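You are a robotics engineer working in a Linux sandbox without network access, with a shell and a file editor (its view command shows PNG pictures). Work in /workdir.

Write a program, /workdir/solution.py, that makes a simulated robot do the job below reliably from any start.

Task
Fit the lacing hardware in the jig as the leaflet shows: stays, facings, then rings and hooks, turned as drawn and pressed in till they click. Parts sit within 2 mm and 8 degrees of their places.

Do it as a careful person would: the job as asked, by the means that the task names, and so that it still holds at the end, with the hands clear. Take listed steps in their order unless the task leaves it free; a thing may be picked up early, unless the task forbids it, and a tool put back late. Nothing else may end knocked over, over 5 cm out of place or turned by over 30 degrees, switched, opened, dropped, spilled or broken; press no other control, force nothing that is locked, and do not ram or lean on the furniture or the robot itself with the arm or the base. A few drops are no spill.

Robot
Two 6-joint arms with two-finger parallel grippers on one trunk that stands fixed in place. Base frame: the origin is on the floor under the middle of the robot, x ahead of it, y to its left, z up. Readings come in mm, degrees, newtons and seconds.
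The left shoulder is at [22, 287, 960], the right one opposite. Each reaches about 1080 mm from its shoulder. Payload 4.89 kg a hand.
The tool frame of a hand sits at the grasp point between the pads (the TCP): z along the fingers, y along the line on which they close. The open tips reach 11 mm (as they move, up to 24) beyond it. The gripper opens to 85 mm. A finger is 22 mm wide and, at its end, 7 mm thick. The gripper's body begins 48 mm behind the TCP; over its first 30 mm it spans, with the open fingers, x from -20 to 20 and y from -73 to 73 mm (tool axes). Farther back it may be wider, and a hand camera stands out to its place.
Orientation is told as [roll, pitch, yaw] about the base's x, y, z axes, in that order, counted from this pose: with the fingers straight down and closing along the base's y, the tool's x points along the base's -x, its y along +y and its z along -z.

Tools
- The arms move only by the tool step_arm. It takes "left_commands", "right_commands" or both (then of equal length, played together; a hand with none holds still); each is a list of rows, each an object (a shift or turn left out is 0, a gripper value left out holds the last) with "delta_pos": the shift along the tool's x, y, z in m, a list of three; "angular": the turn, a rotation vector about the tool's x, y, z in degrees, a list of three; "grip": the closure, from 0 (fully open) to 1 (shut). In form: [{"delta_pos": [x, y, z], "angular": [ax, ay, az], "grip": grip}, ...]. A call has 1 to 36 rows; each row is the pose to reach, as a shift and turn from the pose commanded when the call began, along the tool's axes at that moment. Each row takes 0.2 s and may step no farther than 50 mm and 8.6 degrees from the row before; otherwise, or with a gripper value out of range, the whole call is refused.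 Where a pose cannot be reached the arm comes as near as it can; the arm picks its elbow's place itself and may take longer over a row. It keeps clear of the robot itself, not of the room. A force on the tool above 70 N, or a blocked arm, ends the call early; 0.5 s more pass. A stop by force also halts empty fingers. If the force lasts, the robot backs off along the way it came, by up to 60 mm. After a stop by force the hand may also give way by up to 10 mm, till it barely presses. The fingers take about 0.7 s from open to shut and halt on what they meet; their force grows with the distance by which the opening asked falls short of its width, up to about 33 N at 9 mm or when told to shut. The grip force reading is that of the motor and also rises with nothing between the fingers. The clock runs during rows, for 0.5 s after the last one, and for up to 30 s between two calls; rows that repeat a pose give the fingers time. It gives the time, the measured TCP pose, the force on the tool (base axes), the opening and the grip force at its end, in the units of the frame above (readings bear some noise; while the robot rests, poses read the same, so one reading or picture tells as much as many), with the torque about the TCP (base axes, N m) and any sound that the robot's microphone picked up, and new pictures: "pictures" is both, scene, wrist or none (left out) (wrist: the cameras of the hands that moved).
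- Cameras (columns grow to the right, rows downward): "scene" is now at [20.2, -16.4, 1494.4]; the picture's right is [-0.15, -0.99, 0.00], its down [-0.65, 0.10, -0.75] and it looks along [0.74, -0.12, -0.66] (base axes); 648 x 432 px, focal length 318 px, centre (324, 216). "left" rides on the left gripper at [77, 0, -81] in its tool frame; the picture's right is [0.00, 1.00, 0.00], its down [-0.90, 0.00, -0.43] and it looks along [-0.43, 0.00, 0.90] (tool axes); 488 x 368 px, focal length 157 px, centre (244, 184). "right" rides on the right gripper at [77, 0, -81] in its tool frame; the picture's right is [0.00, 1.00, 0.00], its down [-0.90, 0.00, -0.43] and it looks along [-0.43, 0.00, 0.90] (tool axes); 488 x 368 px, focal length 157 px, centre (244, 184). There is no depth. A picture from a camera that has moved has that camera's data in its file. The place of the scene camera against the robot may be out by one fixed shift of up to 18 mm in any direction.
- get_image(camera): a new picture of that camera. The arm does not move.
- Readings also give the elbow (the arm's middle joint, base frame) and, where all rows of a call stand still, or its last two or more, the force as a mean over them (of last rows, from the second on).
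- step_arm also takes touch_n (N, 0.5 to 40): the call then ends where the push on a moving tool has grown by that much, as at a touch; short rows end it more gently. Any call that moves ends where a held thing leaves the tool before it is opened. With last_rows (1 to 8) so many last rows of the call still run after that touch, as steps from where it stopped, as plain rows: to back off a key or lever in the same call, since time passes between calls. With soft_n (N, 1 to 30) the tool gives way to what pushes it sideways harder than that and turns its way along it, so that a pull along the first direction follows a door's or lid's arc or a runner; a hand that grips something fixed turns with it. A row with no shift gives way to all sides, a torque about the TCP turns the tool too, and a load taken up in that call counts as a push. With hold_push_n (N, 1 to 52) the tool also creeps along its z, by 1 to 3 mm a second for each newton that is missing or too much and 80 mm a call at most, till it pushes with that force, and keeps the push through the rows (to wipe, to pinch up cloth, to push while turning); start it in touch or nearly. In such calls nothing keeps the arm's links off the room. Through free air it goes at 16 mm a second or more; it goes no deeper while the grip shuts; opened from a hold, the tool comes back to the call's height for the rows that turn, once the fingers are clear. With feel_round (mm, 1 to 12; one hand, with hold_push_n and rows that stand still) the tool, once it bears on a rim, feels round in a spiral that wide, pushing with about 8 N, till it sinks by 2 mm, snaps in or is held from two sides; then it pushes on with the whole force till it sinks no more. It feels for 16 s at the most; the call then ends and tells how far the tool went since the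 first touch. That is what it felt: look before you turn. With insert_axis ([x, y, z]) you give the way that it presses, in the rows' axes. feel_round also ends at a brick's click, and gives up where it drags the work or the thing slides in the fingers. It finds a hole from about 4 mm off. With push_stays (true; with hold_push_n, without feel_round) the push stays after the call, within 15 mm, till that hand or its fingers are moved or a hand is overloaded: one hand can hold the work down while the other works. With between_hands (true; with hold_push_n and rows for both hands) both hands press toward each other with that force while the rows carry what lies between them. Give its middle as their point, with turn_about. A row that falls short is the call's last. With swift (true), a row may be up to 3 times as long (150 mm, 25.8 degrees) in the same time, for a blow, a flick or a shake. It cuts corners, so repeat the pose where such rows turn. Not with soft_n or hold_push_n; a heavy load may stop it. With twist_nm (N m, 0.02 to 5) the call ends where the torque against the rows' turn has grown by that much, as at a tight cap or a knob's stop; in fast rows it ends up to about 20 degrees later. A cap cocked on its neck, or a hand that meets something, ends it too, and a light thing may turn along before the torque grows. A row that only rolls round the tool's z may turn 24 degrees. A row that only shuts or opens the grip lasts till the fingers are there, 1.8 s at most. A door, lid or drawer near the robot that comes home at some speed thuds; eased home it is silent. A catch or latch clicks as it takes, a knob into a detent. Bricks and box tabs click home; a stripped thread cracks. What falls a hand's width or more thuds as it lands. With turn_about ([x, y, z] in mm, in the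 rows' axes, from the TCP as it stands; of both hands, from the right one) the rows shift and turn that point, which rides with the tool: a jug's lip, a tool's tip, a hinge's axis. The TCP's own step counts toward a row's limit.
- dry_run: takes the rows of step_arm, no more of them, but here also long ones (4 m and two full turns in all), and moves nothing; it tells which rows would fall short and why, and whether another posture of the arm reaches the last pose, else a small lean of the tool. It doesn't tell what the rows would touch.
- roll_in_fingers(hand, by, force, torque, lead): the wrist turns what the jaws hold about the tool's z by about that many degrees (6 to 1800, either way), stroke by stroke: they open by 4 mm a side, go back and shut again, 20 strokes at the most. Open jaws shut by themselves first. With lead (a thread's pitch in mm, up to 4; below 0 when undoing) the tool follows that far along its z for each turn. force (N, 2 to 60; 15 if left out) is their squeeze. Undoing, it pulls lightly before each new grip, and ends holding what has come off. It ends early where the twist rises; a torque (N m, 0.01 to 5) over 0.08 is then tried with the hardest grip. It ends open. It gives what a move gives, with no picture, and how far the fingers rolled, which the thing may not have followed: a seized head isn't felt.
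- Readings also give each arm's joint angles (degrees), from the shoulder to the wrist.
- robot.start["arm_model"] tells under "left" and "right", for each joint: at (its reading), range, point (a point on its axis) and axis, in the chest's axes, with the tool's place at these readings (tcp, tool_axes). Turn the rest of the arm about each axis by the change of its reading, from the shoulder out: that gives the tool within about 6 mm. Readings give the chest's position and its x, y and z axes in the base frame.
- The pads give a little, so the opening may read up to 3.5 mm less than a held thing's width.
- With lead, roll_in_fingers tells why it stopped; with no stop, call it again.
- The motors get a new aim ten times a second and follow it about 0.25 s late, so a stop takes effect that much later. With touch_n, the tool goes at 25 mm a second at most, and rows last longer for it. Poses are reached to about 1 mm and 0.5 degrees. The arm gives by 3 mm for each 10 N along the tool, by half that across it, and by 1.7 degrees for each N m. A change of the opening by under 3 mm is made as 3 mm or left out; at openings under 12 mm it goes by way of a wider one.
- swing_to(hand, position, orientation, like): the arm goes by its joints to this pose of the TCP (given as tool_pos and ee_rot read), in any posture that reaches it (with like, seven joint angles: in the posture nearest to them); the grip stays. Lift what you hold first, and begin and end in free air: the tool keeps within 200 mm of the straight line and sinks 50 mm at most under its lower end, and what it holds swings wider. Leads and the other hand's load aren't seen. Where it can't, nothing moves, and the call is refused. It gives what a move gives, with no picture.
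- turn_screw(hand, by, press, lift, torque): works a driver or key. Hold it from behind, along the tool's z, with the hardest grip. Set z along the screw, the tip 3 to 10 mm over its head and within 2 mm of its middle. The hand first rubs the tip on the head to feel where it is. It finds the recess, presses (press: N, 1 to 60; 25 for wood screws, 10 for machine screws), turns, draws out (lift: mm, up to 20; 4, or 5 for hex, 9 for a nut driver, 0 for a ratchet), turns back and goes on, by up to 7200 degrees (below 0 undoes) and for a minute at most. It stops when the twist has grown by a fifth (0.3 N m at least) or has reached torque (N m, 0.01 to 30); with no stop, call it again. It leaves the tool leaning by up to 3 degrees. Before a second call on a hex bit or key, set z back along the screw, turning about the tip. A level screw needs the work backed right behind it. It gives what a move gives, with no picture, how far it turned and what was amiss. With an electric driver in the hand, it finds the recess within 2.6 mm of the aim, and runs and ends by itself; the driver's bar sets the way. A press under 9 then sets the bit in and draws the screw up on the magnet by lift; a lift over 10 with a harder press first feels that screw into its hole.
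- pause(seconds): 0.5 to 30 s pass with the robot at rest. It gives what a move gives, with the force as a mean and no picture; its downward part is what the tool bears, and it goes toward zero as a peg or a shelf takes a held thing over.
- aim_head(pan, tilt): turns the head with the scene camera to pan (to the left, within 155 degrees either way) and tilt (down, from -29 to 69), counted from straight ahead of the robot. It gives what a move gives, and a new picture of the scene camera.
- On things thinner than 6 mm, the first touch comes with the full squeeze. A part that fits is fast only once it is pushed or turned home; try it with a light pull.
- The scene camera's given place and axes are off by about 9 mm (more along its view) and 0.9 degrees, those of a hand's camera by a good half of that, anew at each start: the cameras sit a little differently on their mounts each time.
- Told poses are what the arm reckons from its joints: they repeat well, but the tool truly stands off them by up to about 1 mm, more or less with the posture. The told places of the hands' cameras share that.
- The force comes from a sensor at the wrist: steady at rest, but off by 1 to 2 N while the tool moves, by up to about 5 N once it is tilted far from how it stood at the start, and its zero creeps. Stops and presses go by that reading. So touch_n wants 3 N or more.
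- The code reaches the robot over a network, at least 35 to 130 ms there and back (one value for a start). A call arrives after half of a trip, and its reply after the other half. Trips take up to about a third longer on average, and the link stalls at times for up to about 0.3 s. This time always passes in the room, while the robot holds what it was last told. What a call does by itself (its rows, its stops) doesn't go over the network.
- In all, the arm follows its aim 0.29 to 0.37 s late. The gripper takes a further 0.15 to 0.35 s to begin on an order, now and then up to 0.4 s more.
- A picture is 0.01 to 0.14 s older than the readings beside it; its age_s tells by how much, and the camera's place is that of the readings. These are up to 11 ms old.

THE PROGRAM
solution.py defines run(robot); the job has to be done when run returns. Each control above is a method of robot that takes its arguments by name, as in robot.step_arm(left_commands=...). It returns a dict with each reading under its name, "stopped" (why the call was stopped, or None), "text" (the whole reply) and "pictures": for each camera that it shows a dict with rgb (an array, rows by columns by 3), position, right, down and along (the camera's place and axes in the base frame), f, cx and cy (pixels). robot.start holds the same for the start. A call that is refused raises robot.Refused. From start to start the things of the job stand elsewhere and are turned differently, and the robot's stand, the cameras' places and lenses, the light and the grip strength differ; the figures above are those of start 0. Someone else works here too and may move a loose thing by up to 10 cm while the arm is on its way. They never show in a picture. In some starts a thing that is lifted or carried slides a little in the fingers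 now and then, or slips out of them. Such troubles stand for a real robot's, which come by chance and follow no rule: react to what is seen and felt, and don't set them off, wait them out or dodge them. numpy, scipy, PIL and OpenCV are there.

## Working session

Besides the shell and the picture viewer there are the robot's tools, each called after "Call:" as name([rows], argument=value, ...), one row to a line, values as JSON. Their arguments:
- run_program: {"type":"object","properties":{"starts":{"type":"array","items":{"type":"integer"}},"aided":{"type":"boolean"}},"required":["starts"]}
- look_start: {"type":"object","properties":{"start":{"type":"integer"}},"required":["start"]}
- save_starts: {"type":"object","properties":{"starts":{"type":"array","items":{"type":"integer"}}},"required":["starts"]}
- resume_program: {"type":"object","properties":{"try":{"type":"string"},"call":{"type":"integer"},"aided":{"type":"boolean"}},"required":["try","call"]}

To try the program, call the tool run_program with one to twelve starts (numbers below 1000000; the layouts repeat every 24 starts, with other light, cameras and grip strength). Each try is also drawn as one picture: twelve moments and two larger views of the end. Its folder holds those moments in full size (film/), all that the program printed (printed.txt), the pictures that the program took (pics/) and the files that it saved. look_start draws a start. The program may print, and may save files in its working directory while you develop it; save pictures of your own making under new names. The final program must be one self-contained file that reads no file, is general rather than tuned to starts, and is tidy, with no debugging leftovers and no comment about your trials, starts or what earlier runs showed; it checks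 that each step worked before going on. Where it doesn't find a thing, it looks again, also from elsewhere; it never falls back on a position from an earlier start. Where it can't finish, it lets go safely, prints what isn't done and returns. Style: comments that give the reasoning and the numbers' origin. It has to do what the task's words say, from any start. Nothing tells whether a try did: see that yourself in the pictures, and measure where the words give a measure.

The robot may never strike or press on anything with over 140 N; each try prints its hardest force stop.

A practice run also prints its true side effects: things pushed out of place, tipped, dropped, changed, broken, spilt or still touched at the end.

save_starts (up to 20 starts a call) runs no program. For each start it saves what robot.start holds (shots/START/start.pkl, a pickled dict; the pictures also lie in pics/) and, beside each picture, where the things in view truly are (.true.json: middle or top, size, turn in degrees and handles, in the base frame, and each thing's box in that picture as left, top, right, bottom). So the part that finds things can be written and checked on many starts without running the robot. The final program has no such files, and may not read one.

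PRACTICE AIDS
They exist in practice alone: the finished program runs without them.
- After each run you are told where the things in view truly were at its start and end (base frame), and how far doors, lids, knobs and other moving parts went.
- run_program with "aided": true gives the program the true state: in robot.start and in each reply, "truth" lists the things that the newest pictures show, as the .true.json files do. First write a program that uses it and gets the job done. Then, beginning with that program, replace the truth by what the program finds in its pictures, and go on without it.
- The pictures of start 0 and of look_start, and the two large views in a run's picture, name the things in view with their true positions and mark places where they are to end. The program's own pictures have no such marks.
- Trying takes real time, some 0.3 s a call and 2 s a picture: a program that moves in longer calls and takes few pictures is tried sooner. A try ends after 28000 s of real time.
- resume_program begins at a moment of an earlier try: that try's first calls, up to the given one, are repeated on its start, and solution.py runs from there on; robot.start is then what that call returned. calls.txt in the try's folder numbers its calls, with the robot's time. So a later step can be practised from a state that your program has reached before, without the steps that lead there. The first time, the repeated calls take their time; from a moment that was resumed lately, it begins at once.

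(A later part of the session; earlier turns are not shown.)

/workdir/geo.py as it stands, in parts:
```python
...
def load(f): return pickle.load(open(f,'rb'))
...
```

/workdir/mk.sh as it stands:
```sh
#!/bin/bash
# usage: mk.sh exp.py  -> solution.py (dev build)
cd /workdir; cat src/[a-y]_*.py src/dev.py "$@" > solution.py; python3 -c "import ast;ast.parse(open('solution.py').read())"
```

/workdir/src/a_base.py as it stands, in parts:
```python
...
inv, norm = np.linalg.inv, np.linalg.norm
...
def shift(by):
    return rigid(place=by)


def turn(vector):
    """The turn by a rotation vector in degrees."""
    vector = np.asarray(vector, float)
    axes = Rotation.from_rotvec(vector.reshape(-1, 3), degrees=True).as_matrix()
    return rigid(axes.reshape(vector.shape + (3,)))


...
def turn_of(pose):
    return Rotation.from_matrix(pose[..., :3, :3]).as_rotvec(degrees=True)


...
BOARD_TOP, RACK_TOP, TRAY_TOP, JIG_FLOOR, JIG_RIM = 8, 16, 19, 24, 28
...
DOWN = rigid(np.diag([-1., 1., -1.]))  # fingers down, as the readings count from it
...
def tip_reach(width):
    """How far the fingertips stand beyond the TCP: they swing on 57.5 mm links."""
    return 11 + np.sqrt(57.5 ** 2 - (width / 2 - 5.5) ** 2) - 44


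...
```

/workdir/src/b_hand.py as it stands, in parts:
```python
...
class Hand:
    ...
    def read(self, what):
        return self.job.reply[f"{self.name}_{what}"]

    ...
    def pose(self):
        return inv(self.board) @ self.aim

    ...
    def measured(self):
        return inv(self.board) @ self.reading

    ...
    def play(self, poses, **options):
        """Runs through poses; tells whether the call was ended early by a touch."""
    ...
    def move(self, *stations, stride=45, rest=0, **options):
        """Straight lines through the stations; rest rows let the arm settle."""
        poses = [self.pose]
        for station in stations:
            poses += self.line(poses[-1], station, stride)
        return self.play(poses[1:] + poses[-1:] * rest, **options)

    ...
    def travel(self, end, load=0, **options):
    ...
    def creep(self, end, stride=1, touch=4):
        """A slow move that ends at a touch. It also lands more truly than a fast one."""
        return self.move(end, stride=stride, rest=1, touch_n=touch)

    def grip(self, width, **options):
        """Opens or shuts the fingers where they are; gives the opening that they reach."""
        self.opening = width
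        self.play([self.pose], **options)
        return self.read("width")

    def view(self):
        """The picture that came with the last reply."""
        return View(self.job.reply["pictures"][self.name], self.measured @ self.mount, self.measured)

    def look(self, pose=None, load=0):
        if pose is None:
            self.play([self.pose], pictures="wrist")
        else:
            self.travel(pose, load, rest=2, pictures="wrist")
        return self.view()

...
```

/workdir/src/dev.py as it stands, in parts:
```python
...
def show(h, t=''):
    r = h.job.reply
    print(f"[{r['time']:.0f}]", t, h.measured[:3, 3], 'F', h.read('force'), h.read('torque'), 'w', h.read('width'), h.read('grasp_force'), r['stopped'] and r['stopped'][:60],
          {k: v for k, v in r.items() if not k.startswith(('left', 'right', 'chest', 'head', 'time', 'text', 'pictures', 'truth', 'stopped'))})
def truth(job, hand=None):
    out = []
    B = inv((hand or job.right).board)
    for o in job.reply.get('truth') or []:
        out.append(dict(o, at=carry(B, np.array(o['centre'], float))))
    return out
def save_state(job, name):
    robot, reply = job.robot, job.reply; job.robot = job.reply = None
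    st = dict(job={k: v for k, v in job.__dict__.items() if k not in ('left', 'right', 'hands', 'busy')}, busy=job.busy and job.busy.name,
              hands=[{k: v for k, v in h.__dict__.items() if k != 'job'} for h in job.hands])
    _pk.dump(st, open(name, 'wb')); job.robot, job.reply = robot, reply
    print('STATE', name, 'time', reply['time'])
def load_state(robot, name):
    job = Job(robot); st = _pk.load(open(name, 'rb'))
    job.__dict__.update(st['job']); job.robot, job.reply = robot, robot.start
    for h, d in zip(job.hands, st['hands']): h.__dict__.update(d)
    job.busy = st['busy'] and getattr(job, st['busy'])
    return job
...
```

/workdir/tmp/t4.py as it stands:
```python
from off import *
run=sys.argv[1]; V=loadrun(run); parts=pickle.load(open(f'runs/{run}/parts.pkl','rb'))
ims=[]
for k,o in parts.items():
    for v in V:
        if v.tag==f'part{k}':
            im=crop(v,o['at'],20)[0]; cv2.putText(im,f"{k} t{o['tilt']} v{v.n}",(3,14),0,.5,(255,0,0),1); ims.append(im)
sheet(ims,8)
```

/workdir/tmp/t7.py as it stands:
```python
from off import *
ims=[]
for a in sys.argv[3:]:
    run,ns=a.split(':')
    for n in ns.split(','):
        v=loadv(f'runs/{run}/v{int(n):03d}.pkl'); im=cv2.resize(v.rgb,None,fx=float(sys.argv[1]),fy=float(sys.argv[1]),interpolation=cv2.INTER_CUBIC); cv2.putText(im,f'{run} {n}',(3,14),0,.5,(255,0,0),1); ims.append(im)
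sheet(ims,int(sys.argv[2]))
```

View /workdir/tmp/v.png

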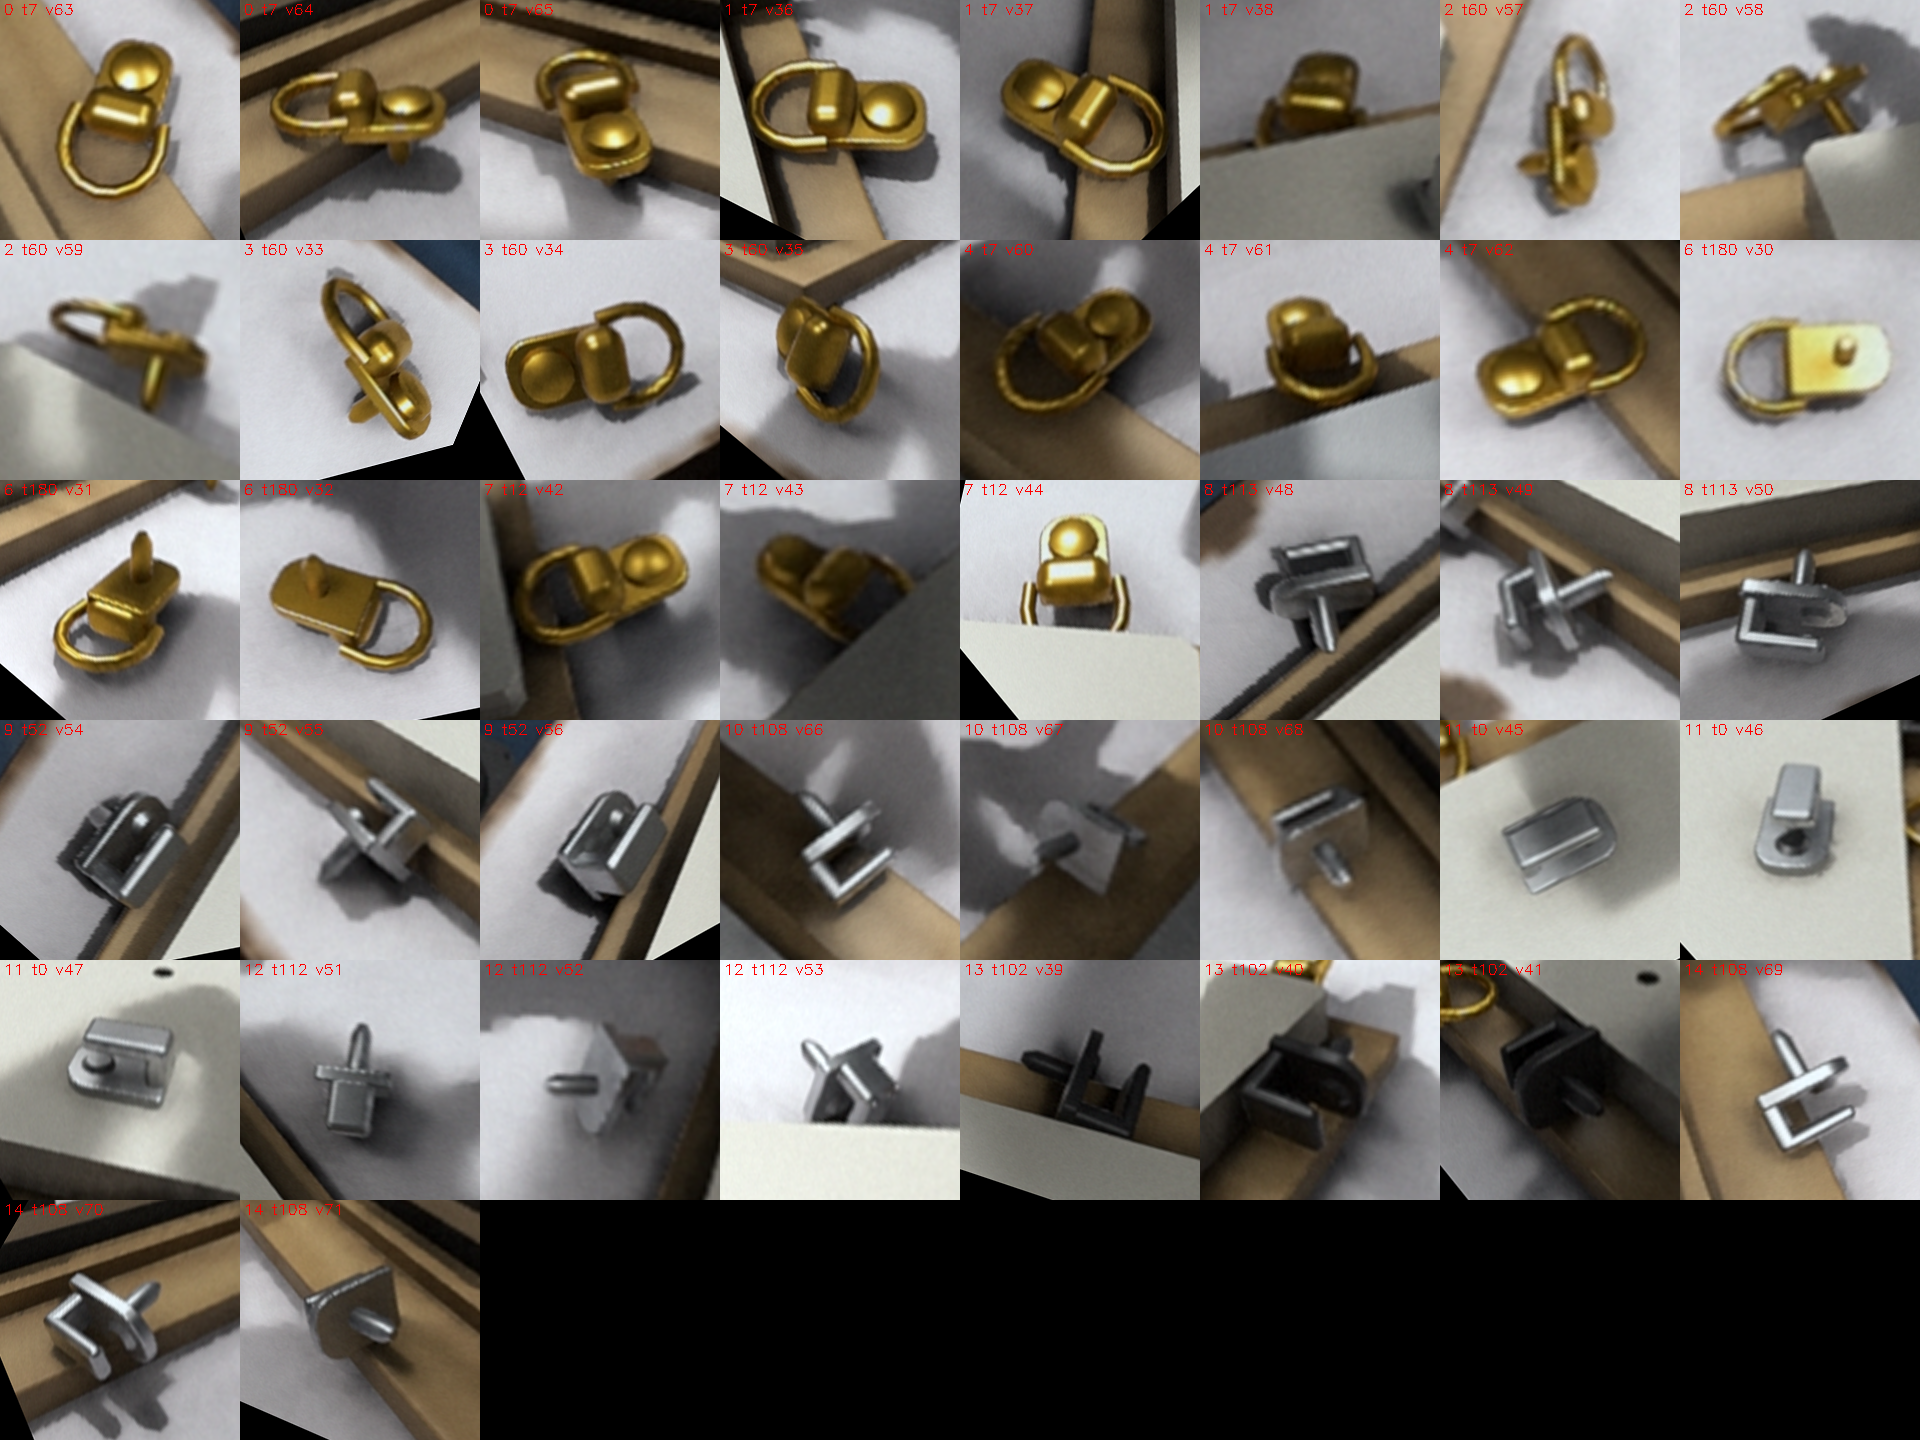

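```bash
cd /workdir && for s in 0 2 3 4; do echo == $s; grep -n "^strip\|^\[(" runs/010_start$s/printed.txt | cut -c1-400 | tail -5; tail -2 runs/010_start$s/calls.txt; ls runs/010_start$s/*.pkl | grep -v "/v0"; done; cat > tmp/t8.py <<'E'
import pickle,glob,numpy as np
np.set_printoptions(precision=1, suppress=True)
for run in sorted(glob.glob('/workdir/runs/011_*'))+sorted(glob.glob('/workdir/runs/009_*')):
    try: parts=pickle.load(open(f'{run}/parts.pkl','rb'))
    except Exception as e: print(run,e); continue
    print(run, [(o['name'][:3],o['at'],o['yaw']) for k,o in parts.items() if o['tilt']<3])
E
python3 tmp/t8.py
```

```text
== 0
54:[('white backing stay', array([-41.45, -10.48,  26.93]), -89.0, 2), ('leather facing', array([-42.43,  -1.48,  29.93]), -90.0, 2), ('white backing stay', array([42.57, -1.65, 24.99]), 90.0, 0), ('leather facing', array([ 83.04, 240.28,  17.08]), 90.0, 0)]
67:strip [ 0.4  -0.15 -0.06 -0.48  0.06  3.79] 7
69:strip [ 0.34 -0.08 -0.07 -0.3  -0.01  0.31] 5
70:strip [ 0.4  -0.05 -0.04 -0.34 -0.06  0.28] 12
71:[('white backing stay', array([-41.45, -10.48,  26.93]), -89.0, 2), ('leather facing', array([-42.43,  -1.48,  29.93]), -90.0, 2), ('white backing stay', array([42.57, -1.65, 24.99]), 90.0, 0), ('leather facing', array([41.57, -1.64, 27.99]), 90.0, 0)]
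67 142.3 s step_arm
68 144.2 s step_arm
runs/010_start0/cal.pkl
runs/010_start0/strips.pkl
== 2
54:[('white backing stay', array([-42.4 ,  -1.82,  24.46]), -90.0, 0), ('leather facing', array([-43.41,   0.18,  28.45]), -90.0, 2), ('white backing stay', array([40.59, -0.6 , 27.46]), 90.0, 6), ('leather facing', array([ 81.96, 240.5 ,  16.14]), 90.0, 0)]
67:strip [ 0.25 -0.03 -0.31  0.45  1.05  3.76] 6
69:strip [ 0.51 -0.02 -0.5   0.74  1.14  3.55] 6
70:strip [ 0.59  0.02 -0.47  0.62  1.06  3.48] 8
71:[('white backing stay', array([-42.4 ,  -1.82,  24.46]), -90.0, 0), ('leather facing', array([-43.41,   0.18,  28.45]), -90.0, 2), ('white backing stay', array([40.59, -0.6 , 27.46]), 90.0, 6), ('leather facing', array([41.59, -1.59, 30.47]), 90.0, 6)]
67 138.1 s step_arm
68 139.8 s step_arm
runs/010_start2/cal.pkl
runs/010_start2/strips.pkl
== 3
54:[('white backing stay', array([-42.41,  -8.4 ,  26.87]), -89.0, 2), ('leather facing', array([-42.4 ,  -1.4 ,  29.87]), -90.0, 2), ('white backing stay', array([42.6 , -1.47, 27.86]), 91.0, 6), ('leather facing', array([ 82.78, 240.5 ,  16.87]), 90.0, 0)]
67:strip [-1.02  0.1   0.04  0.8  -2.86  6.77] 3
69:strip [-1.77  0.1   0.01  0.87 -5.48  6.66] 2
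70:strip [ 0.62  0.1   0.13  0.76 -2.49  0.74] 5
71:[('white backing stay', array([-42.41,  -8.4 ,  26.87]), -89.0, 2), ('leather facing', array([-42.4 ,  -1.4 ,  29.87]), -90.0, 2), ('white backing stay', array([42.6 , -1.47, 27.86]), 91.0, 5), ('leather facing', array([42.6 , -4.47, 29.86]), 90.0, 5)]
67 145.9 s step_arm
68 147.9 s step_arm
runs/010_start3/cal.pkl
runs/010_start3/strips.pkl
== 4
20:[('white backing stay', array([-40.73, -14.87,  26.6 ]), -89.0, 2), ('leather facing', array([-83.53, 241.  ,  16.71]), -90.0, 0), ('white backing stay', array([ 33.47, 241.36,  16.69]), 90.0, 0), ('leather facing', array([ 82.47, 241.52,  16.69]), 90.0, 0)]
33:strip [-0.13 -0.01  0.06 -0.03 -0.24  1.6 ] 8
35:strip [-0.01  0.01 -0.05 -0.05 -0.22  0.71] 8
36:strip [-0.07  0.01 -0.07 -0.02 -0.14  0.69] 16
37:[('white backing stay', array([-40.73, -14.87,  26.6 ]), -89.0, 2), ('leather facing', array([-83.53, 241.  ,  16.71]), -90.0, 0), ('white backing stay', array([42.23, -0.61, 24.6 ]), 90.0, 0), ('leather facing', array([ 82.47, 241.52,  16.69]), 90.0, 0)]
47 108.3 s step_arm
48 110.2 s step_arm
runs/010_start4/cal.pkl
/workdir/runs/011_start0 [('bra', array([ -20.3, -201.6,   18.1]), -90.0), ('sil', array([  18.7, -273.5,   19. ]), -90.0)]
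/workdir/runs/011_start1 [('bra', array([ -65.2, -272.7,   18.1]), -90.0), ('bra', array([ -20. , -164.8,   18.1]), -90.0)]
/workdir/runs/011_start10 [('bra', array([ -66.8, -277.2,   17.8]), -122.0), ('bra', array([ -19.8, -237.3,   17.8]), -90.0)]
/workdir/runs/011_start11 [('sil', array([  63.3, -165. ,   18. ]), -90.0), ('sil', array([  63.5, -201. ,   18. ]), -90.0)]
/workdir/runs/011_start2 [('bra', array([ -65.3, -236.6,   18.3]), -90.0), ('bra', array([ -65.4, -272.6,   18.3]), -90.0), ('bra', array([ -20.2, -164.7,   18.3]), -90.0), ('bra', array([ -20.3, -236.7,   18.3]), -90.0), ('bra', array([ -20.4, -272.7,   18.3]), -90.0), ('sil', array([  17.7, -200.8,   19.3]), -90.0)]
/workdir/runs/011_start4 [('bra', array([ -65.5, -273.3,   17.2]), -90.0), ('bra', array([ -20.5, -165.2,   17.2]), -90.0), ('sil', array([  17.5, -165.2,   18.1]), -90.0)]
/workdir/runs/011_start5 [('bra', array([ -64.7, -273.1,   18.1]), -90.0), ('sil', array([  64.1, -164.9,   19.1]), -90.0)]
/workdir/runs/011_start6 [('bra', array([ -64.5, -165.4,   18.6]), -90.0), ('bra', array([ -19.3, -273.4,   18.7]), -90.0), ('sil', array([ -26.4, -201.4,   19.6]), 83.0)]
/workdir/runs/011_start7 [('bra', array([ -64.9, -237. ,   18.3]), -90.0), ('bra', array([ -65. , -273. ,   18.3]), -90.0), ('bra', array([ -19.9, -165. ,   18.2]), -90.0), ('bra', array([ -19.9, -237. ,   18.3]), -90.0), ('bra', array([ -20. , -273. ,   18.3]), -90.0)]
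/workdir/runs/011_start9 [('bra', array([ -66.1, -272.5,   17.9]), -90.0), ('bra', array([ -21. , -236.6,   17.9]), -90.0)]
/workdir/runs/009_start3 [('bra', array([ -64.9, -236.6,   17.9]), -90.0), ('bla', array([  18.1, -237.7,   19.7]), 138.0), ('bla', array([  63.1, -272.8,   19.4]), -90.0)]
/workdir/runs/009_start8 [('bra', array([ -64.6, -200.8,   17.7]), -90.0), ('bra', array([ -19.3, -236.5,   17.6]), -90.0), ('sil', array([  18.7, -236.2,   18.6]), -90.0)]
```

```bash
cd /workdir && cat > exp_ins.py <<'E'
def near(job, h, p, what):
    L = [o for o in truth(job, h) if what in o['name']]
    L = sorted(L, key=lambda o: norm(o['at'] - p))
    return [(o['at'], o['yaw'], o['tilt']) for o in L[:1]]
def run(robot):
    job = load_state(robot, '/workdir/runs/010_start0/strips.pkl')
    h = job.right
    h.opening = 40
    reach = tip_reach(29)
    g = shift((-20.3, -201, TRAY_TOP + .5 + reach)) @ turn(Z * 90) @ DOWN
    h.look(shift(Z * 30) @ g); print(near(job, h, g[:3, 3], 'ring'))
    h.move(shift(Z * 10) @ g, stride=10); print(h.creep(g)); show(h, 'at')
    h.grip(0); show(h, 'grip')
    h.move(shift(Z * 30) @ h.pose, stride=5, rest=2, pictures='wrist'); h.view(); show(h, 'up'); print(near(job, h, g[:3, 3], 'ring'))
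    G = shift((31 - 6.7, 84, 29 + .5 + reach)) @ turn(Z * -90) @ DOWN
    h.travel(shift(Z * 25) @ G, 10)
    h.move(shift(Z * 11) @ G, stride=5, rest=2, pictures='wrist'); h.view(); show(h, 'over'); print(near(job, h, G[:3, 3], 'ring'))
    save_state(job, 'over.pkl')
    for dx, dy in [(0, 0), (.7, 0), (1.4, 0), (2.1, 0), (3, 0), (-.7, 0), (-1.4, 0), (-2.1, 0), (-3, 0), (0, .7), (0, 1.4), (0, 2.1), (0, 3), (0, -.7), (0, -1.4), (0, -2.1), (0, -3)]:
        P = shift((dx, dy, 0)) @ G
        h.move(shift(Z * 11) @ P, rest=1)
        t = h.creep(shift(Z * 2.5) @ P, stride=.7, touch=3)
        print((dx, dy), t, 'at', h.measured[:3, 3] - G[:3, 3], 'F', h.read('force'), h.read('width'), job.reply.get('sound'))
        h.move(shift(Z * (G[2, 3] + 11 - h.pose[2, 3])) @ h.pose, stride=4)
    h.move(shift(Z * 11) @ G, rest=2, pictures='wrist'); h.view(); print(near(job, h, G[:3, 3], 'ring'))
    for z in (6, 4, 3, 2, 1.5, 1, .5, 0, -.5, -1, -2, -3, -4, -5, -6):
        h.move(shift(Z * z) @ G, stride=.5, rest=2); show(h, f'z {z} {h.measured[2,3]-G[2,3]:.2f}')
        if h.read('force')[2] > 25: break
    print(job.reply['text'][-600:])
    h.move(shift(Z * 0) @ G, stride=1, rest=2, pictures='wrist'); h.view(); show(h, 'back'); print(near(job, h, G[:3, 3], 'ring'))
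    for z in (.5, 1, 2):
        h.move(shift(Z * z) @ G, stride=.5, rest=2); show(h, f'z {z} {h.measured[2,3]-G[2,3]:.2f}')
    h.move(G, stride=1, rest=1)
    h.grip(36)
    h.move(shift(Z * 25) @ G, stride=5, rest=2, pictures='wrist'); h.view(); print(near(job, h, G[:3, 3], 'ring'))
E
./mk.sh exp_ins.py
```

```text
(no output)
```

Call:
resume_program(try="010_start0", call=68, aided=true)

```text
start 0: the program crashed; ended at 273 s after 73 calls; force stops 0; side effects: lace ring b1 is still touched; picture: runs/012_start0/film.png
truly, at the start (base frame, mm): white backing stay middle [698.0, 121.0, 777.0], turned -90.0 degrees; leather facing middle [649.0, 121.0, 777.0], turned -90.0 degrees; white backing stay middle [766.0, 121.0, 777.0], turned 90.0 degrees; leather facing middle [815.0, 121.0, 777.0], turned 90.0 degrees; brass lace ring middle [634.0, -164.0, 768.0], turned -49.0 degrees; brass lace ring middle [621.0, -444.0, 765.0], turned 170.0 degrees; brass lace ring middle [834.0, -171.0, 768.0], turned 78.0 degrees; brass lace ring middle [712.0, -321.0, 778.0], turned -90.0 degrees; brass lace ring middle [695.0, -455.0, 768.0], turned -80.0 degrees; brass lace ring middle [840.0, -394.0, 767.0], turned 97.0 degrees; silver speed hook middle [626.0, -364.0, 767.0], turned 152.0 degrees; silver speed hook middle [625.0, -322.0, 767.0], turned 174.0 degrees; silver speed hook middle [751.0, -393.0, 779.0], turned -90.0 degrees; silver speed hook middle [848.0, -335.0, 769.0], turned -47.0 degrees; silver speed hook middle [632.0, -55.0, 774.0], turned 96.0 degrees; black locking hook middle [688.0, -255.0, 775.0], turned 26.0 degrees
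truly, at the end (base frame, mm): white backing stay middle [691.0, -130.0, 787.0], turned -89.0 degrees; leather facing middle [690.0, -121.0, 790.0], turned -90.0 degrees; white backing stay middle [775.0, -121.0, 785.0], turned 90.0 degrees; leather facing middle [775.0, -121.0, 788.0], turned 90.0 degrees; brass lace ring middle [636.0, -158.0, 768.0], turned -63.0 degrees; brass lace ring middle [827.0, -167.0, 768.0], turned 84.0 degrees; brass lace ring middle [757.0, -36.0, 790.0], turned 90.0 degrees; silver speed hook middle [624.0, -322.0, 766.0], turned 180.0 degrees; silver speed hook middle [827.0, -95.0, 774.0], turned -95.0 degrees; silver speed hook middle [632.0, -55.0, 774.0], turned 96.0 degrees; setting jig middle [732.0, -120.0, 778.0], turned -90.0 degrees; hardware kit board middle [732.0, -95.0, 769.0], turned -90.0 degrees; pen middle [910.0, 90.0, 765.0], turned -10.0 degrees; boot upper middle [969.0, -131.0, 827.0], turned -86.0 degrees; boot tongue middle [964.0, -133.0, 868.0], turned to -0.0 degrees (shut 0.0, open 75.0); sticker backing card middle [915.0, 210.0, 761.0], turned -90.0 degrees
truly, parts that move: boot tongue turns from 0 (shut) to 75 (open) degrees: -0 at the start, -0 to -0 on the way, -0 at the end
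[-3.1   0.62  8.62] F [0.8, -0.6, 0.1] 28.7 None
(0, 0.7) False at [-0.2   0.72  2.72] F [1.0, -0.3, 0.4] 28.7 None
(0, 1.4) False at [-0.1   1.22  3.02] F [-0.2, -0.6, -0.3] 28.7 None
(0, 2.1) True at [0.1  1.42 7.02] F [1.3, -0.8, -0.1] 28.7 None
(0, 3) True at [0.19 3.43 8.51] F [0.7, -0.6, 0.6] 28.7 None
(0, -0.7) False at [-0.4  -0.68  2.72] F [0.9, 0.3, 0.1] 28.7 None
(0, -1.4) False at [ 0.1  -1.28  2.72] F [0.6, 0.8, -0.2] 28.7 None
(0, -2.1) True at [ 0.01 -1.78  7.72] F [0.8, 0.8, -0.2] 28.7 None
(0, -3) True at [-0.38 -3.58  8.82] F [1.2, 1.0, 0.3] 28.7 None
[(array([23.89, 83.5 , 39.91]), 90.0, 1)]
[256] z 6 6.72 [24.7  84.02 60.01] F [0.7, 0.7, 0.5] [-0.08, 0.11, 0.01] w 28.7 32.3 None {}
[258] z 4 3.62 [24.6  84.42 56.91] F [1.0, 1.1, -0.7] [-0.15, 0.16, 0.0] w 28.7 32.5 None {}
[259] z 3 2.62 [24.6  84.12 55.91] F [0.3, 0.8, -0.7] [-0.12, 0.12, 0.0] w 28.7 32.8 None {}
[261] z 2 2.62 [24.6  84.12 55.91] F [0.4, 0.8, -0.5] [-0.11, 0.13, 0.01] w 28.7 33.3 None {}
[262] z 1.5 1.62 [24.5  84.12 54.91] F [0.6, 0.1, -0.4] [0.01, 0.15, 0.01] w 28.7 32.7 None {}
[264] z 1 1.42 [24.5  84.12 54.71] F [0.9, -0.3, 1.6] [0.06, 0.13, 0.01] w 28.7 32.6 None {}
[265] z 0.5 1.42 [24.5  84.12 54.71] F [0.9, 0.0, 2.5] [0.03, 0.07, 0.0] w 28.7 32.9 None {}
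[266] z 0 1.32 [24.5  84.12 54.61] F [0.9, -0.1, 4.2] [0.01, 0.08, 0.01] w 28.7 32.4 None {}
[268] z -0.5 1.32 [24.5  84.12 54.61] F [0.7, -0.2, 4.1] [0.04, 0.04, 0.0] w 28.7 32.6 None {}
[269] z -1 1.32 [24.2  84.22 54.61] F [1.5, -0.6, 5.7] [0.04, 0.01, 0.0] w 28.7 33.0 None {}
[271] z -2 1.22 [24.4  84.42 54.51] F [0.1, -0.4, 7.7] [0.02, 0.05, 0.01] w 28.7 32.5 None {}
[272] z -3 1.12 [24.6  84.22 54.41] F [-0.2, 1.0, 9.3] [0.01, 0.08, 0.01] w 28.7 32.5 None {}
Traceback (most recent call last):
  File "solution.py", line 662, in run
    h.move(shift(Z * z) @ G, stride=.5, rest=2); show(h, f'z {z} {h.measured[2,3]-G[2,3]:.2f}')
    ~~~~~~^^^^^^^^^^^^^^^^^^^^^^^^^^^^^^^^^^^^^
  File "solution.py", line 423, in move
    return self.play(poses[1:] + poses[-1:] * rest, **options)
           ~~~~~~~~~^^^^^^^^^^^^^^^^^^^^^^^^^^^^^^^^^^^^^^^^^^
  File "solution.py", line 411, in play
    raise Trouble(f"the {self.name} arm fell short of a pose")
<run_path>.Trouble: the right arm fell short of a pose
```

```bash
cd /workdir && head -20 runs/012_start0/printed.txt; cat runs/012_start0/calls.txt | head -12; tail -3 runs/012_start0/calls.txt; cp tmp/t7.py t7.py; cp tmp/t4.py t4.py; ls runs/012_start0; python3 t7.py 2 2 012_start0:1,2,3,4
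```

```text
[(array([ -20.23, -201.65,   18.2 ]), -90.0, 0)]
False
[156] at [ -20.12 -201.23   43.39] F [1.7, 0.1, 0.8] [-0.01, 0.23, 0.0] w 39.5 0.2 None {}
[158] grip [ -20.22 -201.33   43.49] F [1.6, 0.1, 0.7] [0.0, 0.2, 0.01] w 28.7 32.8 None {}
[160] up [ -20.39 -201.41   73.6 ] F [1.2, 0.8, -1.2] [-0.11, 0.16, 0.0] w 28.7 32.6 None {}
[(array([ -20.21, -201.63,   49.2 ]), -90.0, 1)]
[167] over [24.4  84.63 63.61] F [0.8, 0.4, 0.5] [-0.05, 0.11, 0.03] w 28.7 32.9 None {}
[(array([23.89, 83.5 , 39.91]), 90.0, 1)]
STATE over.pkl time 167.3
(0, 0) False at [-0.1   0.02  2.62] F [1.0, 0.7, 0.3] 28.7 None
(0.7, 0) False at [0.2  0.02 2.62] F [0.4, 0.1, 0.2] 28.7 None
(1.4, 0) True at [ 1.51 -0.27  8.82] F [0.3, 0.4, 0.5] 28.7 None
(2.1, 0) True at [1.7  0.53 8.62] F [0.0, 0.1, -0.2] 28.7 None
(3, 0) True at [ 3.31 -0.56  8.72] F [0.3, -0.2, -0.6] 28.7 None
(-0.7, 0) False at [-0.7   0.92  3.12] F [0.9, -0.4, 0.2] 28.7 None
(-1.4, 0) False at [-1.6  -0.09  2.52] F [1.0, 0.2, -0.3] 28.7 None
(-2.1, 0) False at [-1.7  -0.19  2.12] F [1.3, -0.5, -0.1] 28.7 None
(-3, 0) True at [-3.1   0.62  8.62] F [0.8, -0.6, 0.1] 28.7 None
(0, 0.7) False at [-0.2   0.72  2.72] F [1.0, -0.3, 0.4] 28.7 None
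(0, 1.4) False at [-0.1   1.22  3.02] F [-0.2, -0.6, -0.3] 28.7 None
1 2.9 s step_arm
2 5.5 s step_arm
3 7.1 s step_arm
4 9.4 s step_arm
5 13.2 s step_arm
6 15.5 s step_arm
7 21.3 s step_arm
8 23.4 s step_arm
9 26.6 s step_arm
10 31.2 s step_arm
11 32.8 s step_arm
12 34.8 s step_arm
139 270.6 s step_arm
140 272.0 s step_arm
141 273.5 s step_arm
calls.txt
film
film.png
over.pkl
pics
printed.txt
solution.py
v001.pkl
v002.pkl
v003.pkl
v004.pkl
```

View /workdir/tmp/v.png

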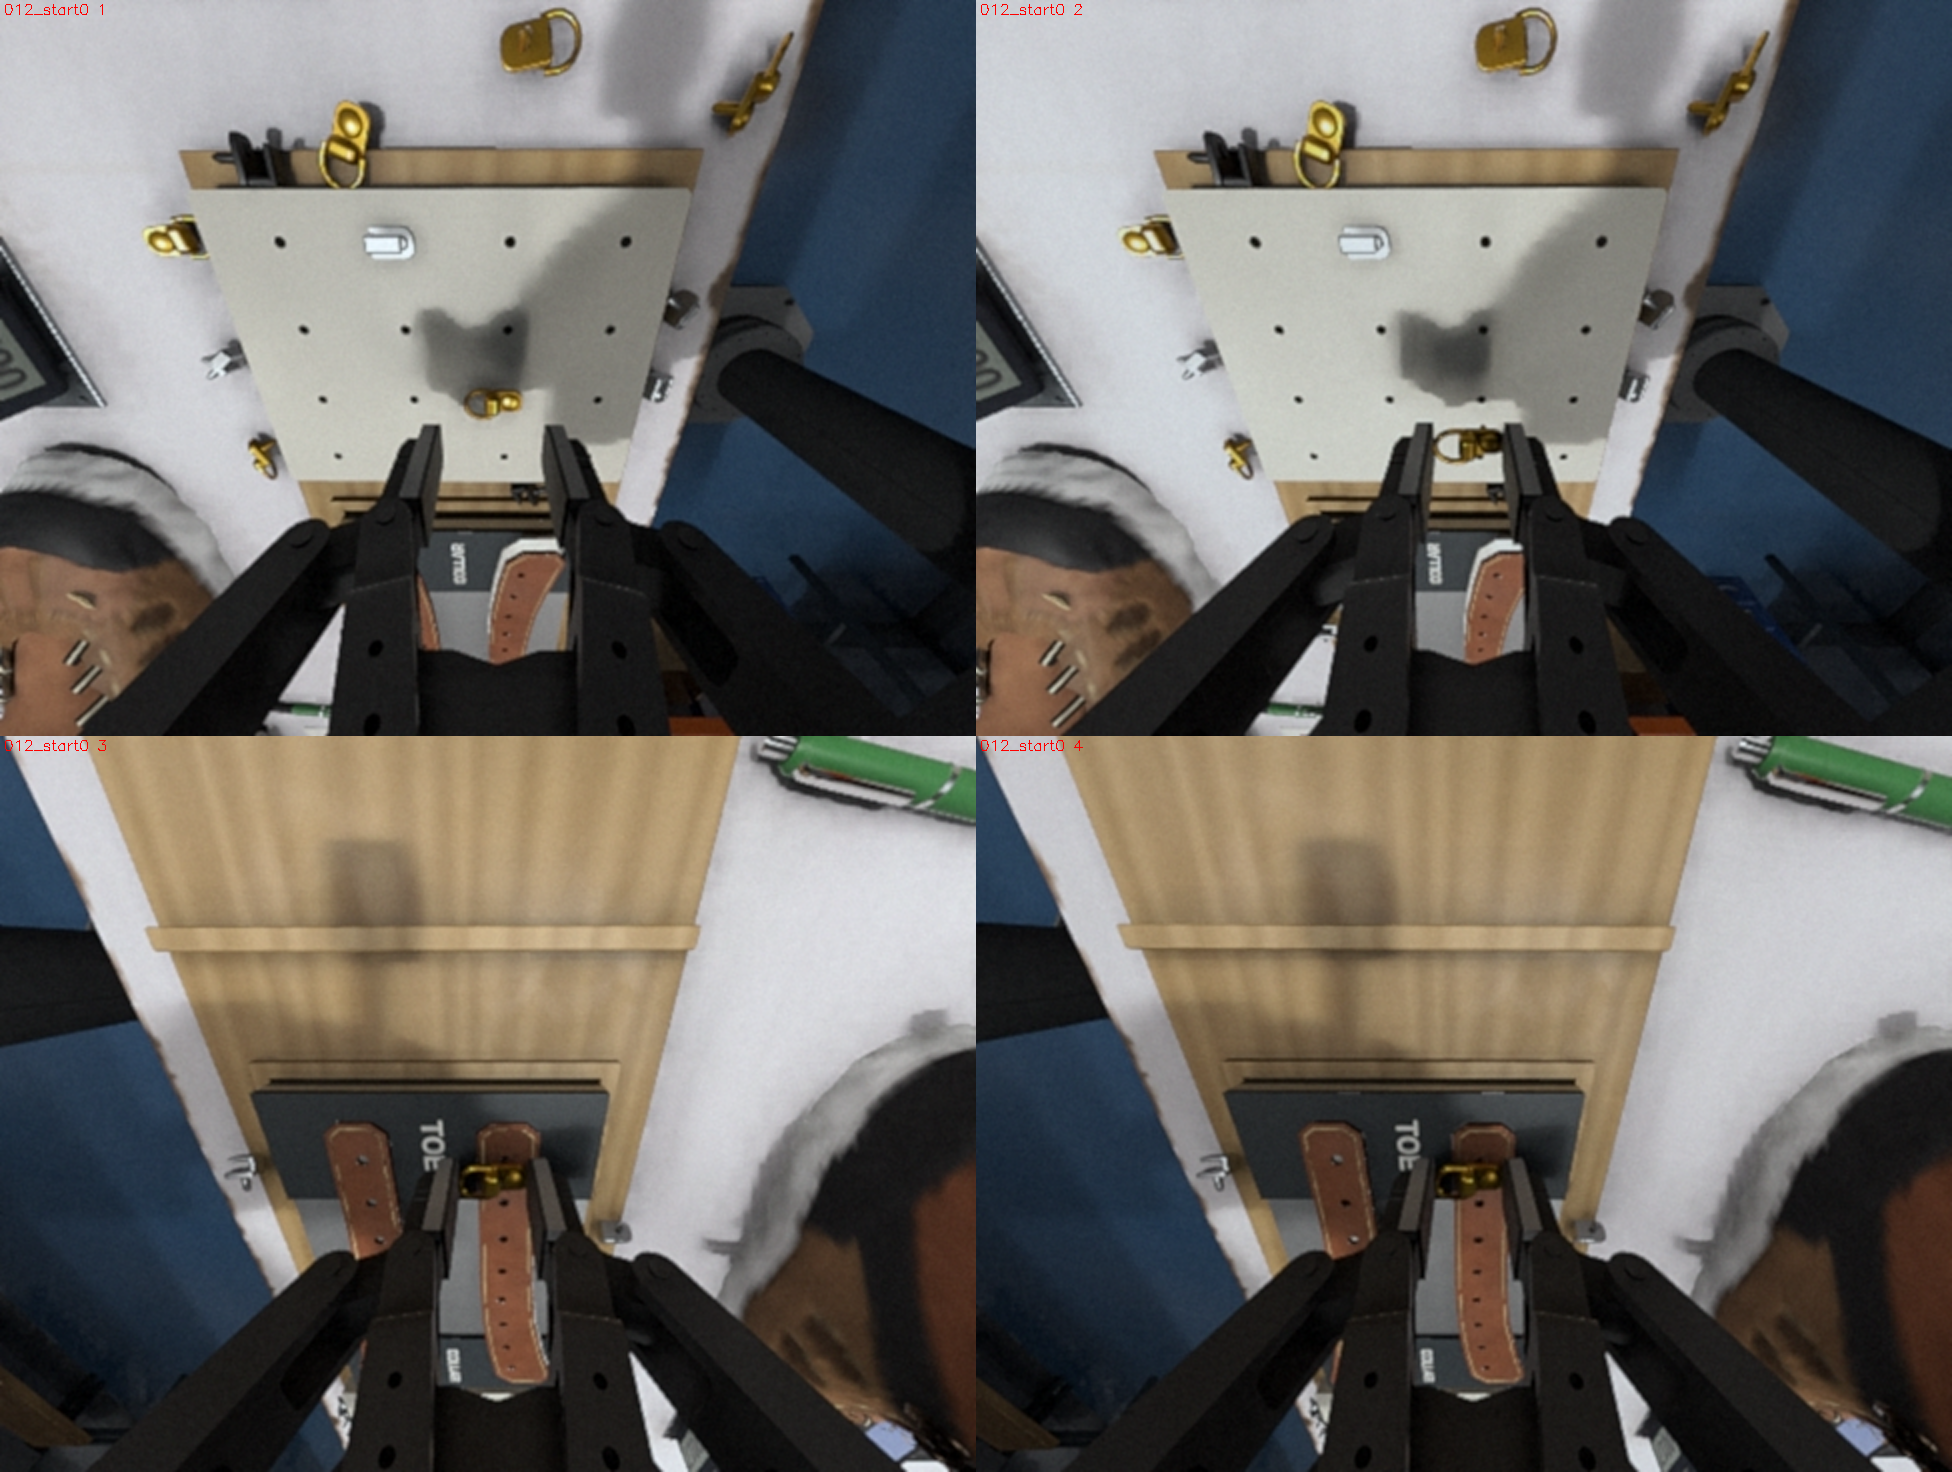

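```bash
cd /workdir && cat > exp_ins.py <<'E'
def near(job, h, p, what):
    L = [o for o in truth(job, h) if what in o['name']]
    L = sorted(L, key=lambda o: norm(o['at'] - p))
    return [(o['at'], o['yaw'], o['tilt']) for o in L[:1]]
def raw(h, P, n=3, **kw):
    step = inv(h.aim) @ h.board @ P
    rows = [{"delta_pos": list(step[:3, 3] / 1000), "angular": list(turn_of(step)), "grip": 1 - h.opening / 85}] * n
    h.job.reply = h.job.robot.step_arm(**{h.name + "_commands": rows}, **kw); h.aim = h.board @ P
def run(robot):
    job = load_state(robot, '/workdir/runs/012_start0/over.pkl')
    h = job.right
    reach = tip_reach(29)
    G = shift((31 - 6.7, 84, 29 + .5 + reach)) @ turn(Z * -90) @ DOWN
    h.aim = h.board @ shift(Z * -4) @ G
    for z in np.arange(-4, -14, -1):
        raw(h, shift(Z * z) @ G); show(h, f'z {z} {h.measured[2,3]-G[2,3]:.2f}')
        if h.read('force')[2] > 30 or 'click' in job.reply['text']: print(job.reply['text'][-400:]); break
    raw(h, G, pictures='wrist'); h.view(); show(h, 'back'); print(near(job, h, G[:3, 3], 'ring'))
    for z in (.5, 1, 2, 3):
        raw(h, shift(Z * z) @ G); show(h, f'z {z} {h.measured[2,3]-G[2,3]:.2f}')
    raw(h, G)
    h.grip(36)
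    h.move(shift(Z * 25) @ G, stride=5, rest=2, pictures='wrist'); h.view(); print(near(job, h, G[:3, 3], 'ring'))
    # hook
    h.opening = 28; reach = tip_reach(16)
    g = shift((18.3, -273, TRAY_TOP + .5 + reach)) @ turn(Z * 90) @ DOWN
    h.look(shift(Z * 30) @ g); print(near(job, h, g[:3, 3], 'hook'))
    h.move(shift(Z * 12) @ g, stride=10); print(h.creep(g)); show(h, 'at')
    h.grip(0); show(h, 'grip')
    h.move(shift(Z * 30) @ h.pose, stride=5, rest=2, pictures='wrist'); h.view(); show(h, 'up'); print(near(job, h, g[:3, 3], 'hook'))
    G = shift((31 + 1.5 - .3, 84 - 24 * 5, 29 + .5 + reach)) @ turn(Z * -90) @ DOWN
    h.travel(shift(Z * 25) @ G, 10)
    h.move(shift(Z * 11) @ G, stride=5, rest=2, pictures='wrist'); h.view(); show(h, 'over'); print(near(job, h, G[:3, 3], 'hook'))
    save_state(job, 'over.pkl')
    P = shift((2, 2, 0)) @ G
    h.move(shift(Z * 11) @ P, rest=1)
    t = h.creep(shift(Z * 2.5) @ P, stride=.7, touch=3); show(h, 'rim')
    h.play([h.pose] * 2, hold_push_n=22, feel_round=4); show(h, f'felt {h.measured[:3,3]-G[:3,3]}'); print(job.reply['text'][-700:])
    h.look(); print(near(job, h, G[:3, 3], 'hook')); show(h)
    h.grip(24)
    h.move(shift(Z * 25) @ G, stride=5, rest=2, pictures='wrist'); h.view(); print(near(job, h, G[:3, 3], 'hook'))
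E
./mk.sh exp_ins.py
```

```text
(no output)
```

Call:
resume_program(try="012_start0", call=141, aided=true)

```text
start 0: the program ran to its end; ended at 333 s after 31 calls; force stops 0; side effects: none; picture: runs/013_start0/film.png
truly, at the start (base frame, mm): white backing stay middle [698.0, 121.0, 777.0], turned -90.0 degrees; leather facing middle [649.0, 121.0, 777.0], turned -90.0 degrees; white backing stay middle [766.0, 121.0, 777.0], turned 90.0 degrees; leather facing middle [815.0, 121.0, 777.0], turned 90.0 degrees; brass lace ring middle [634.0, -164.0, 768.0], turned -49.0 degrees; brass lace ring middle [621.0, -444.0, 765.0], turned 170.0 degrees; brass lace ring middle [834.0, -171.0, 768.0], turned 78.0 degrees; brass lace ring middle [712.0, -321.0, 778.0], turned -90.0 degrees; brass lace ring middle [695.0, -455.0, 768.0], turned -80.0 degrees; brass lace ring middle [840.0, -394.0, 767.0], turned 97.0 degrees; silver speed hook middle [626.0, -364.0, 767.0], turned 152.0 degrees; silver speed hook middle [625.0, -322.0, 767.0], turned 174.0 degrees; silver speed hook middle [751.0, -393.0, 779.0], turned -90.0 degrees; silver speed hook middle [848.0, -335.0, 769.0], turned -47.0 degrees; silver speed hook middle [632.0, -55.0, 774.0], turned 96.0 degrees; black locking hook middle [688.0, -255.0, 775.0], turned 26.0 degrees
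truly, at the end (base frame, mm): white backing stay middle [691.0, -130.0, 787.0], turned -89.0 degrees; leather facing middle [690.0, -121.0, 790.0], turned -90.0 degrees; white backing stay middle [775.0, -121.0, 785.0], turned 90.0 degrees; leather facing middle [775.0, -121.0, 788.0], turned 90.0 degrees; brass lace ring middle [636.0, -156.0, 768.0], turned -67.0 degrees; brass lace ring middle [621.0, -444.0, 765.0], turned 170.0 degrees; brass lace ring middle [827.0, -165.0, 768.0], turned 93.0 degrees; brass lace ring middle [757.0, -35.0, 789.0], turned 90.0 degrees; silver speed hook middle [827.0, -95.0, 774.0], turned -95.0 degrees; silver speed hook middle [765.0, -156.0, 790.0], turned 90.0 degrees; silver speed hook middle [632.0, -55.0, 774.0], turned 96.0 degrees; setting jig middle [732.0, -120.0, 778.0], turned -90.0 degrees; hardware kit board middle [732.0, -95.0, 769.0], turned -90.0 degrees; boot tongue middle [964.0, -133.0, 868.0], turned to -0.0 degrees (shut 0.0, open 75.0); boot upper middle [969.0, -131.0, 827.0], turned -86.0 degrees; pen middle [910.0, 90.0, 765.0], turned -10.0 degrees
truly, parts that move: boot tongue turns from 0 (shut) to 75 (open) degrees: -0 at the start, -0 to -0 on the way, -0 at the end; count key slides from 0 (shut) to 6 (open) mm: -0 at the start, -0 to -0 on the way, -0 at the end
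-0.03, 0.03, 0.01] w 28.7 32.6 None {}
[286] z -13 -0.28 [24.5  84.42 53.01] F [-2.7, -0.7, 24.4] [-0.03, 0.03, 0.0] w 28.7 33.0 None {}
[287] back [23.9  83.92 53.31] F [0.9, -0.7, 2.9] [0.1, 0.05, 0.02] w 28.7 33.0 None {}
[(array([23.88, 83.49, 28.91]), 90.0, 1)]
[288] z 0.5 0.12 [23.9  83.92 53.41] F [1.0, -0.4, 0.5] [0.06, 0.1, 0.01] w 28.7 33.0 None {}
[290] z 1 0.22 [23.9  83.92 53.51] F [1.0, -0.6, 0.5] [0.07, 0.14, 0.01] w 28.7 32.3 None {}
[291] z 2 1.22 [24.   83.92 54.51] F [1.1, -0.4, -0.8] [0.08, 0.16, 0.0] w 28.7 32.6 None {}
[292] z 3 2.12 [24.   83.82 55.41] F [1.4, -0.2, -1.1] [0.06, 0.21, 0.01] w 28.7 32.3 None {}
[(array([23.88, 83.49, 28.91]), 90.0, 0)]
[(array([  18.99, -273.53,   19.23]), -90.0, 0)]
False
[308] at [  18.91 -272.81   43.63] F [0.8, 0.2, 0.3] [-0.02, 0.12, 0.02] w 28.0 0.0 None {}
[309] grip [  18.91 -272.81   43.63] F [0.9, 0.2, 0.3] [-0.01, 0.13, 0.02] w 16.8 33.0 None {}
[312] up [  18.53 -272.68   73.83] F [1.0, -0.3, 0.0] [0.06, 0.14, 0.0] w 16.8 33.1 None {}
[(array([  18.02, -273.51,   50.23]), -90.0, 1)]
[319] over [ 31.88 -36.35  65.01] F [0.7, -0.1, -0.1] [0.04, 0.1, 0.0] w 16.8 32.9 None {}
[(array([ 32.27, -36.47,  41.01]), 90.0, 1)]
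STATE over.pkl time 319.0
[322] rim [ 33.97 -33.75  62.4 ] F [0.9, 0.0, 0.3] [0.03, 0.12, 0.0] w 16.8 33.0 stopped in row 8 (right hand): the force on the tool changed {}
[328] felt [-1.63  0.64 -0.04] [ 30.57 -35.36  53.91] F [1.0, -0.5, 1.8] [0.04, 0.06, 0.01] w 16.8 32.8 stopped in row 2 (right hand): it sank and bears again, or i {'the right tool went since the first touch': [-3.4, -1.6, -8.6], 'heard': 'snap'}
os: [763.3, -154.9, 813.9]
right_ee_rot: [0.9, -0.2, -90.3]
right_force: [1.0, -0.5, 1.8]
right_mean force: [0.3, -0.06, 7.8]
right_torque: [0.04, 0.06, 0.01]
right_width: 16.8
right_grasp_force: 32.8
right_joint angles: [10.5, 45.3, 0.0, 76.2, 122.4, 90.3, 100.8]
right_elbow: [356.1, -357.9, 1259.1]
right joints allow a turn about the tool's z of: [70.0, -270.0]
the right tool went since the first touch: [-3.4, -1.6, -8.6]
chest position: [-0.1, 0.1, 960.2]
chest axes: [[1.0, 0.0, 0.0001], [0.0, 1.0, 0.0], [-0.0001, 0.0, 1.0]]
head pan, tilt: [-8.8, 41.1]
heard: snap
stopped in row 2 (right hand): it sank and bears again, or is held from two sides; the commanded pose is now the measured one
[(array([ 31.25, -35.48,  30.01]), 90.0, 0)]
[329]  [ 30.57 -35.36  53.91] F [1.0, -0.3, 0.6] [0.03, 0.08, 0.02] w 16.8 32.6 None {}
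[(array([ 32.26, -36.48,  30.01]), 90.0, 0)]
```

```bash
cd /workdir && head -12 runs/013_start0/printed.txt; python3 t7.py 2 2 013_start0:1,2,6,7
```

```text
[275] z -4 1.22 [24.6  84.52 54.51] F [0.3, -0.8, 11.0] [0.0, 0.01, 0.0] w 28.7 32.5 None {}
[276] z -5 1.22 [24.6  84.52 54.51] F [0.2, -0.8, 10.9] [0.02, 0.02, 0.01] w 28.7 33.1 None {}
[277] z -6 1.12 [24.6  84.42 54.41] F [0.4, 0.1, 12.6] [0.06, 0.0, 0.01] w 28.7 32.5 None {}
[278] z -7 -0.08 [24.3  84.32 53.21] F [-3.0, -2.2, 15.3] [0.01, 0.12, -0.01] w 28.7 33.1 None {'heard': 'snap'}
[280] z -8 -0.08 [24.4  84.32 53.21] F [-2.9, -2.0, 16.0] [-0.03, 0.15, -0.02] w 28.7 32.6 None {}
[281] z -9 -0.08 [24.4  84.42 53.21] F [-3.6, -2.1, 18.1] [-0.03, 0.13, 0.0] w 28.7 32.4 None {}
[282] z -10 -0.18 [24.4  84.32 53.11] F [-4.0, -0.4, 19.9] [0.02, 0.11, 0.0] w 28.7 33.0 None {}
[284] z -11 -0.18 [24.5  84.52 53.11] F [-4.7, -2.7, 21.6] [-0.04, 0.11, -0.01] w 28.7 33.1 None {}
[285] z -12 -0.28 [24.5  84.42 53.01] F [-2.3, -0.5, 22.6] [-0.03, 0.03, 0.01] w 28.7 32.6 None {}
[286] z -13 -0.28 [24.5  84.42 53.01] F [-2.7, -0.7, 24.4] [-0.03, 0.03, 0.0] w 28.7 33.0 None {}
[287] back [23.9  83.92 53.31] F [0.9, -0.7, 2.9] [0.1, 0.05, 0.02] w 28.7 33.0 None {}
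[(array([23.88, 83.49, 28.91]), 90.0, 1)]
```

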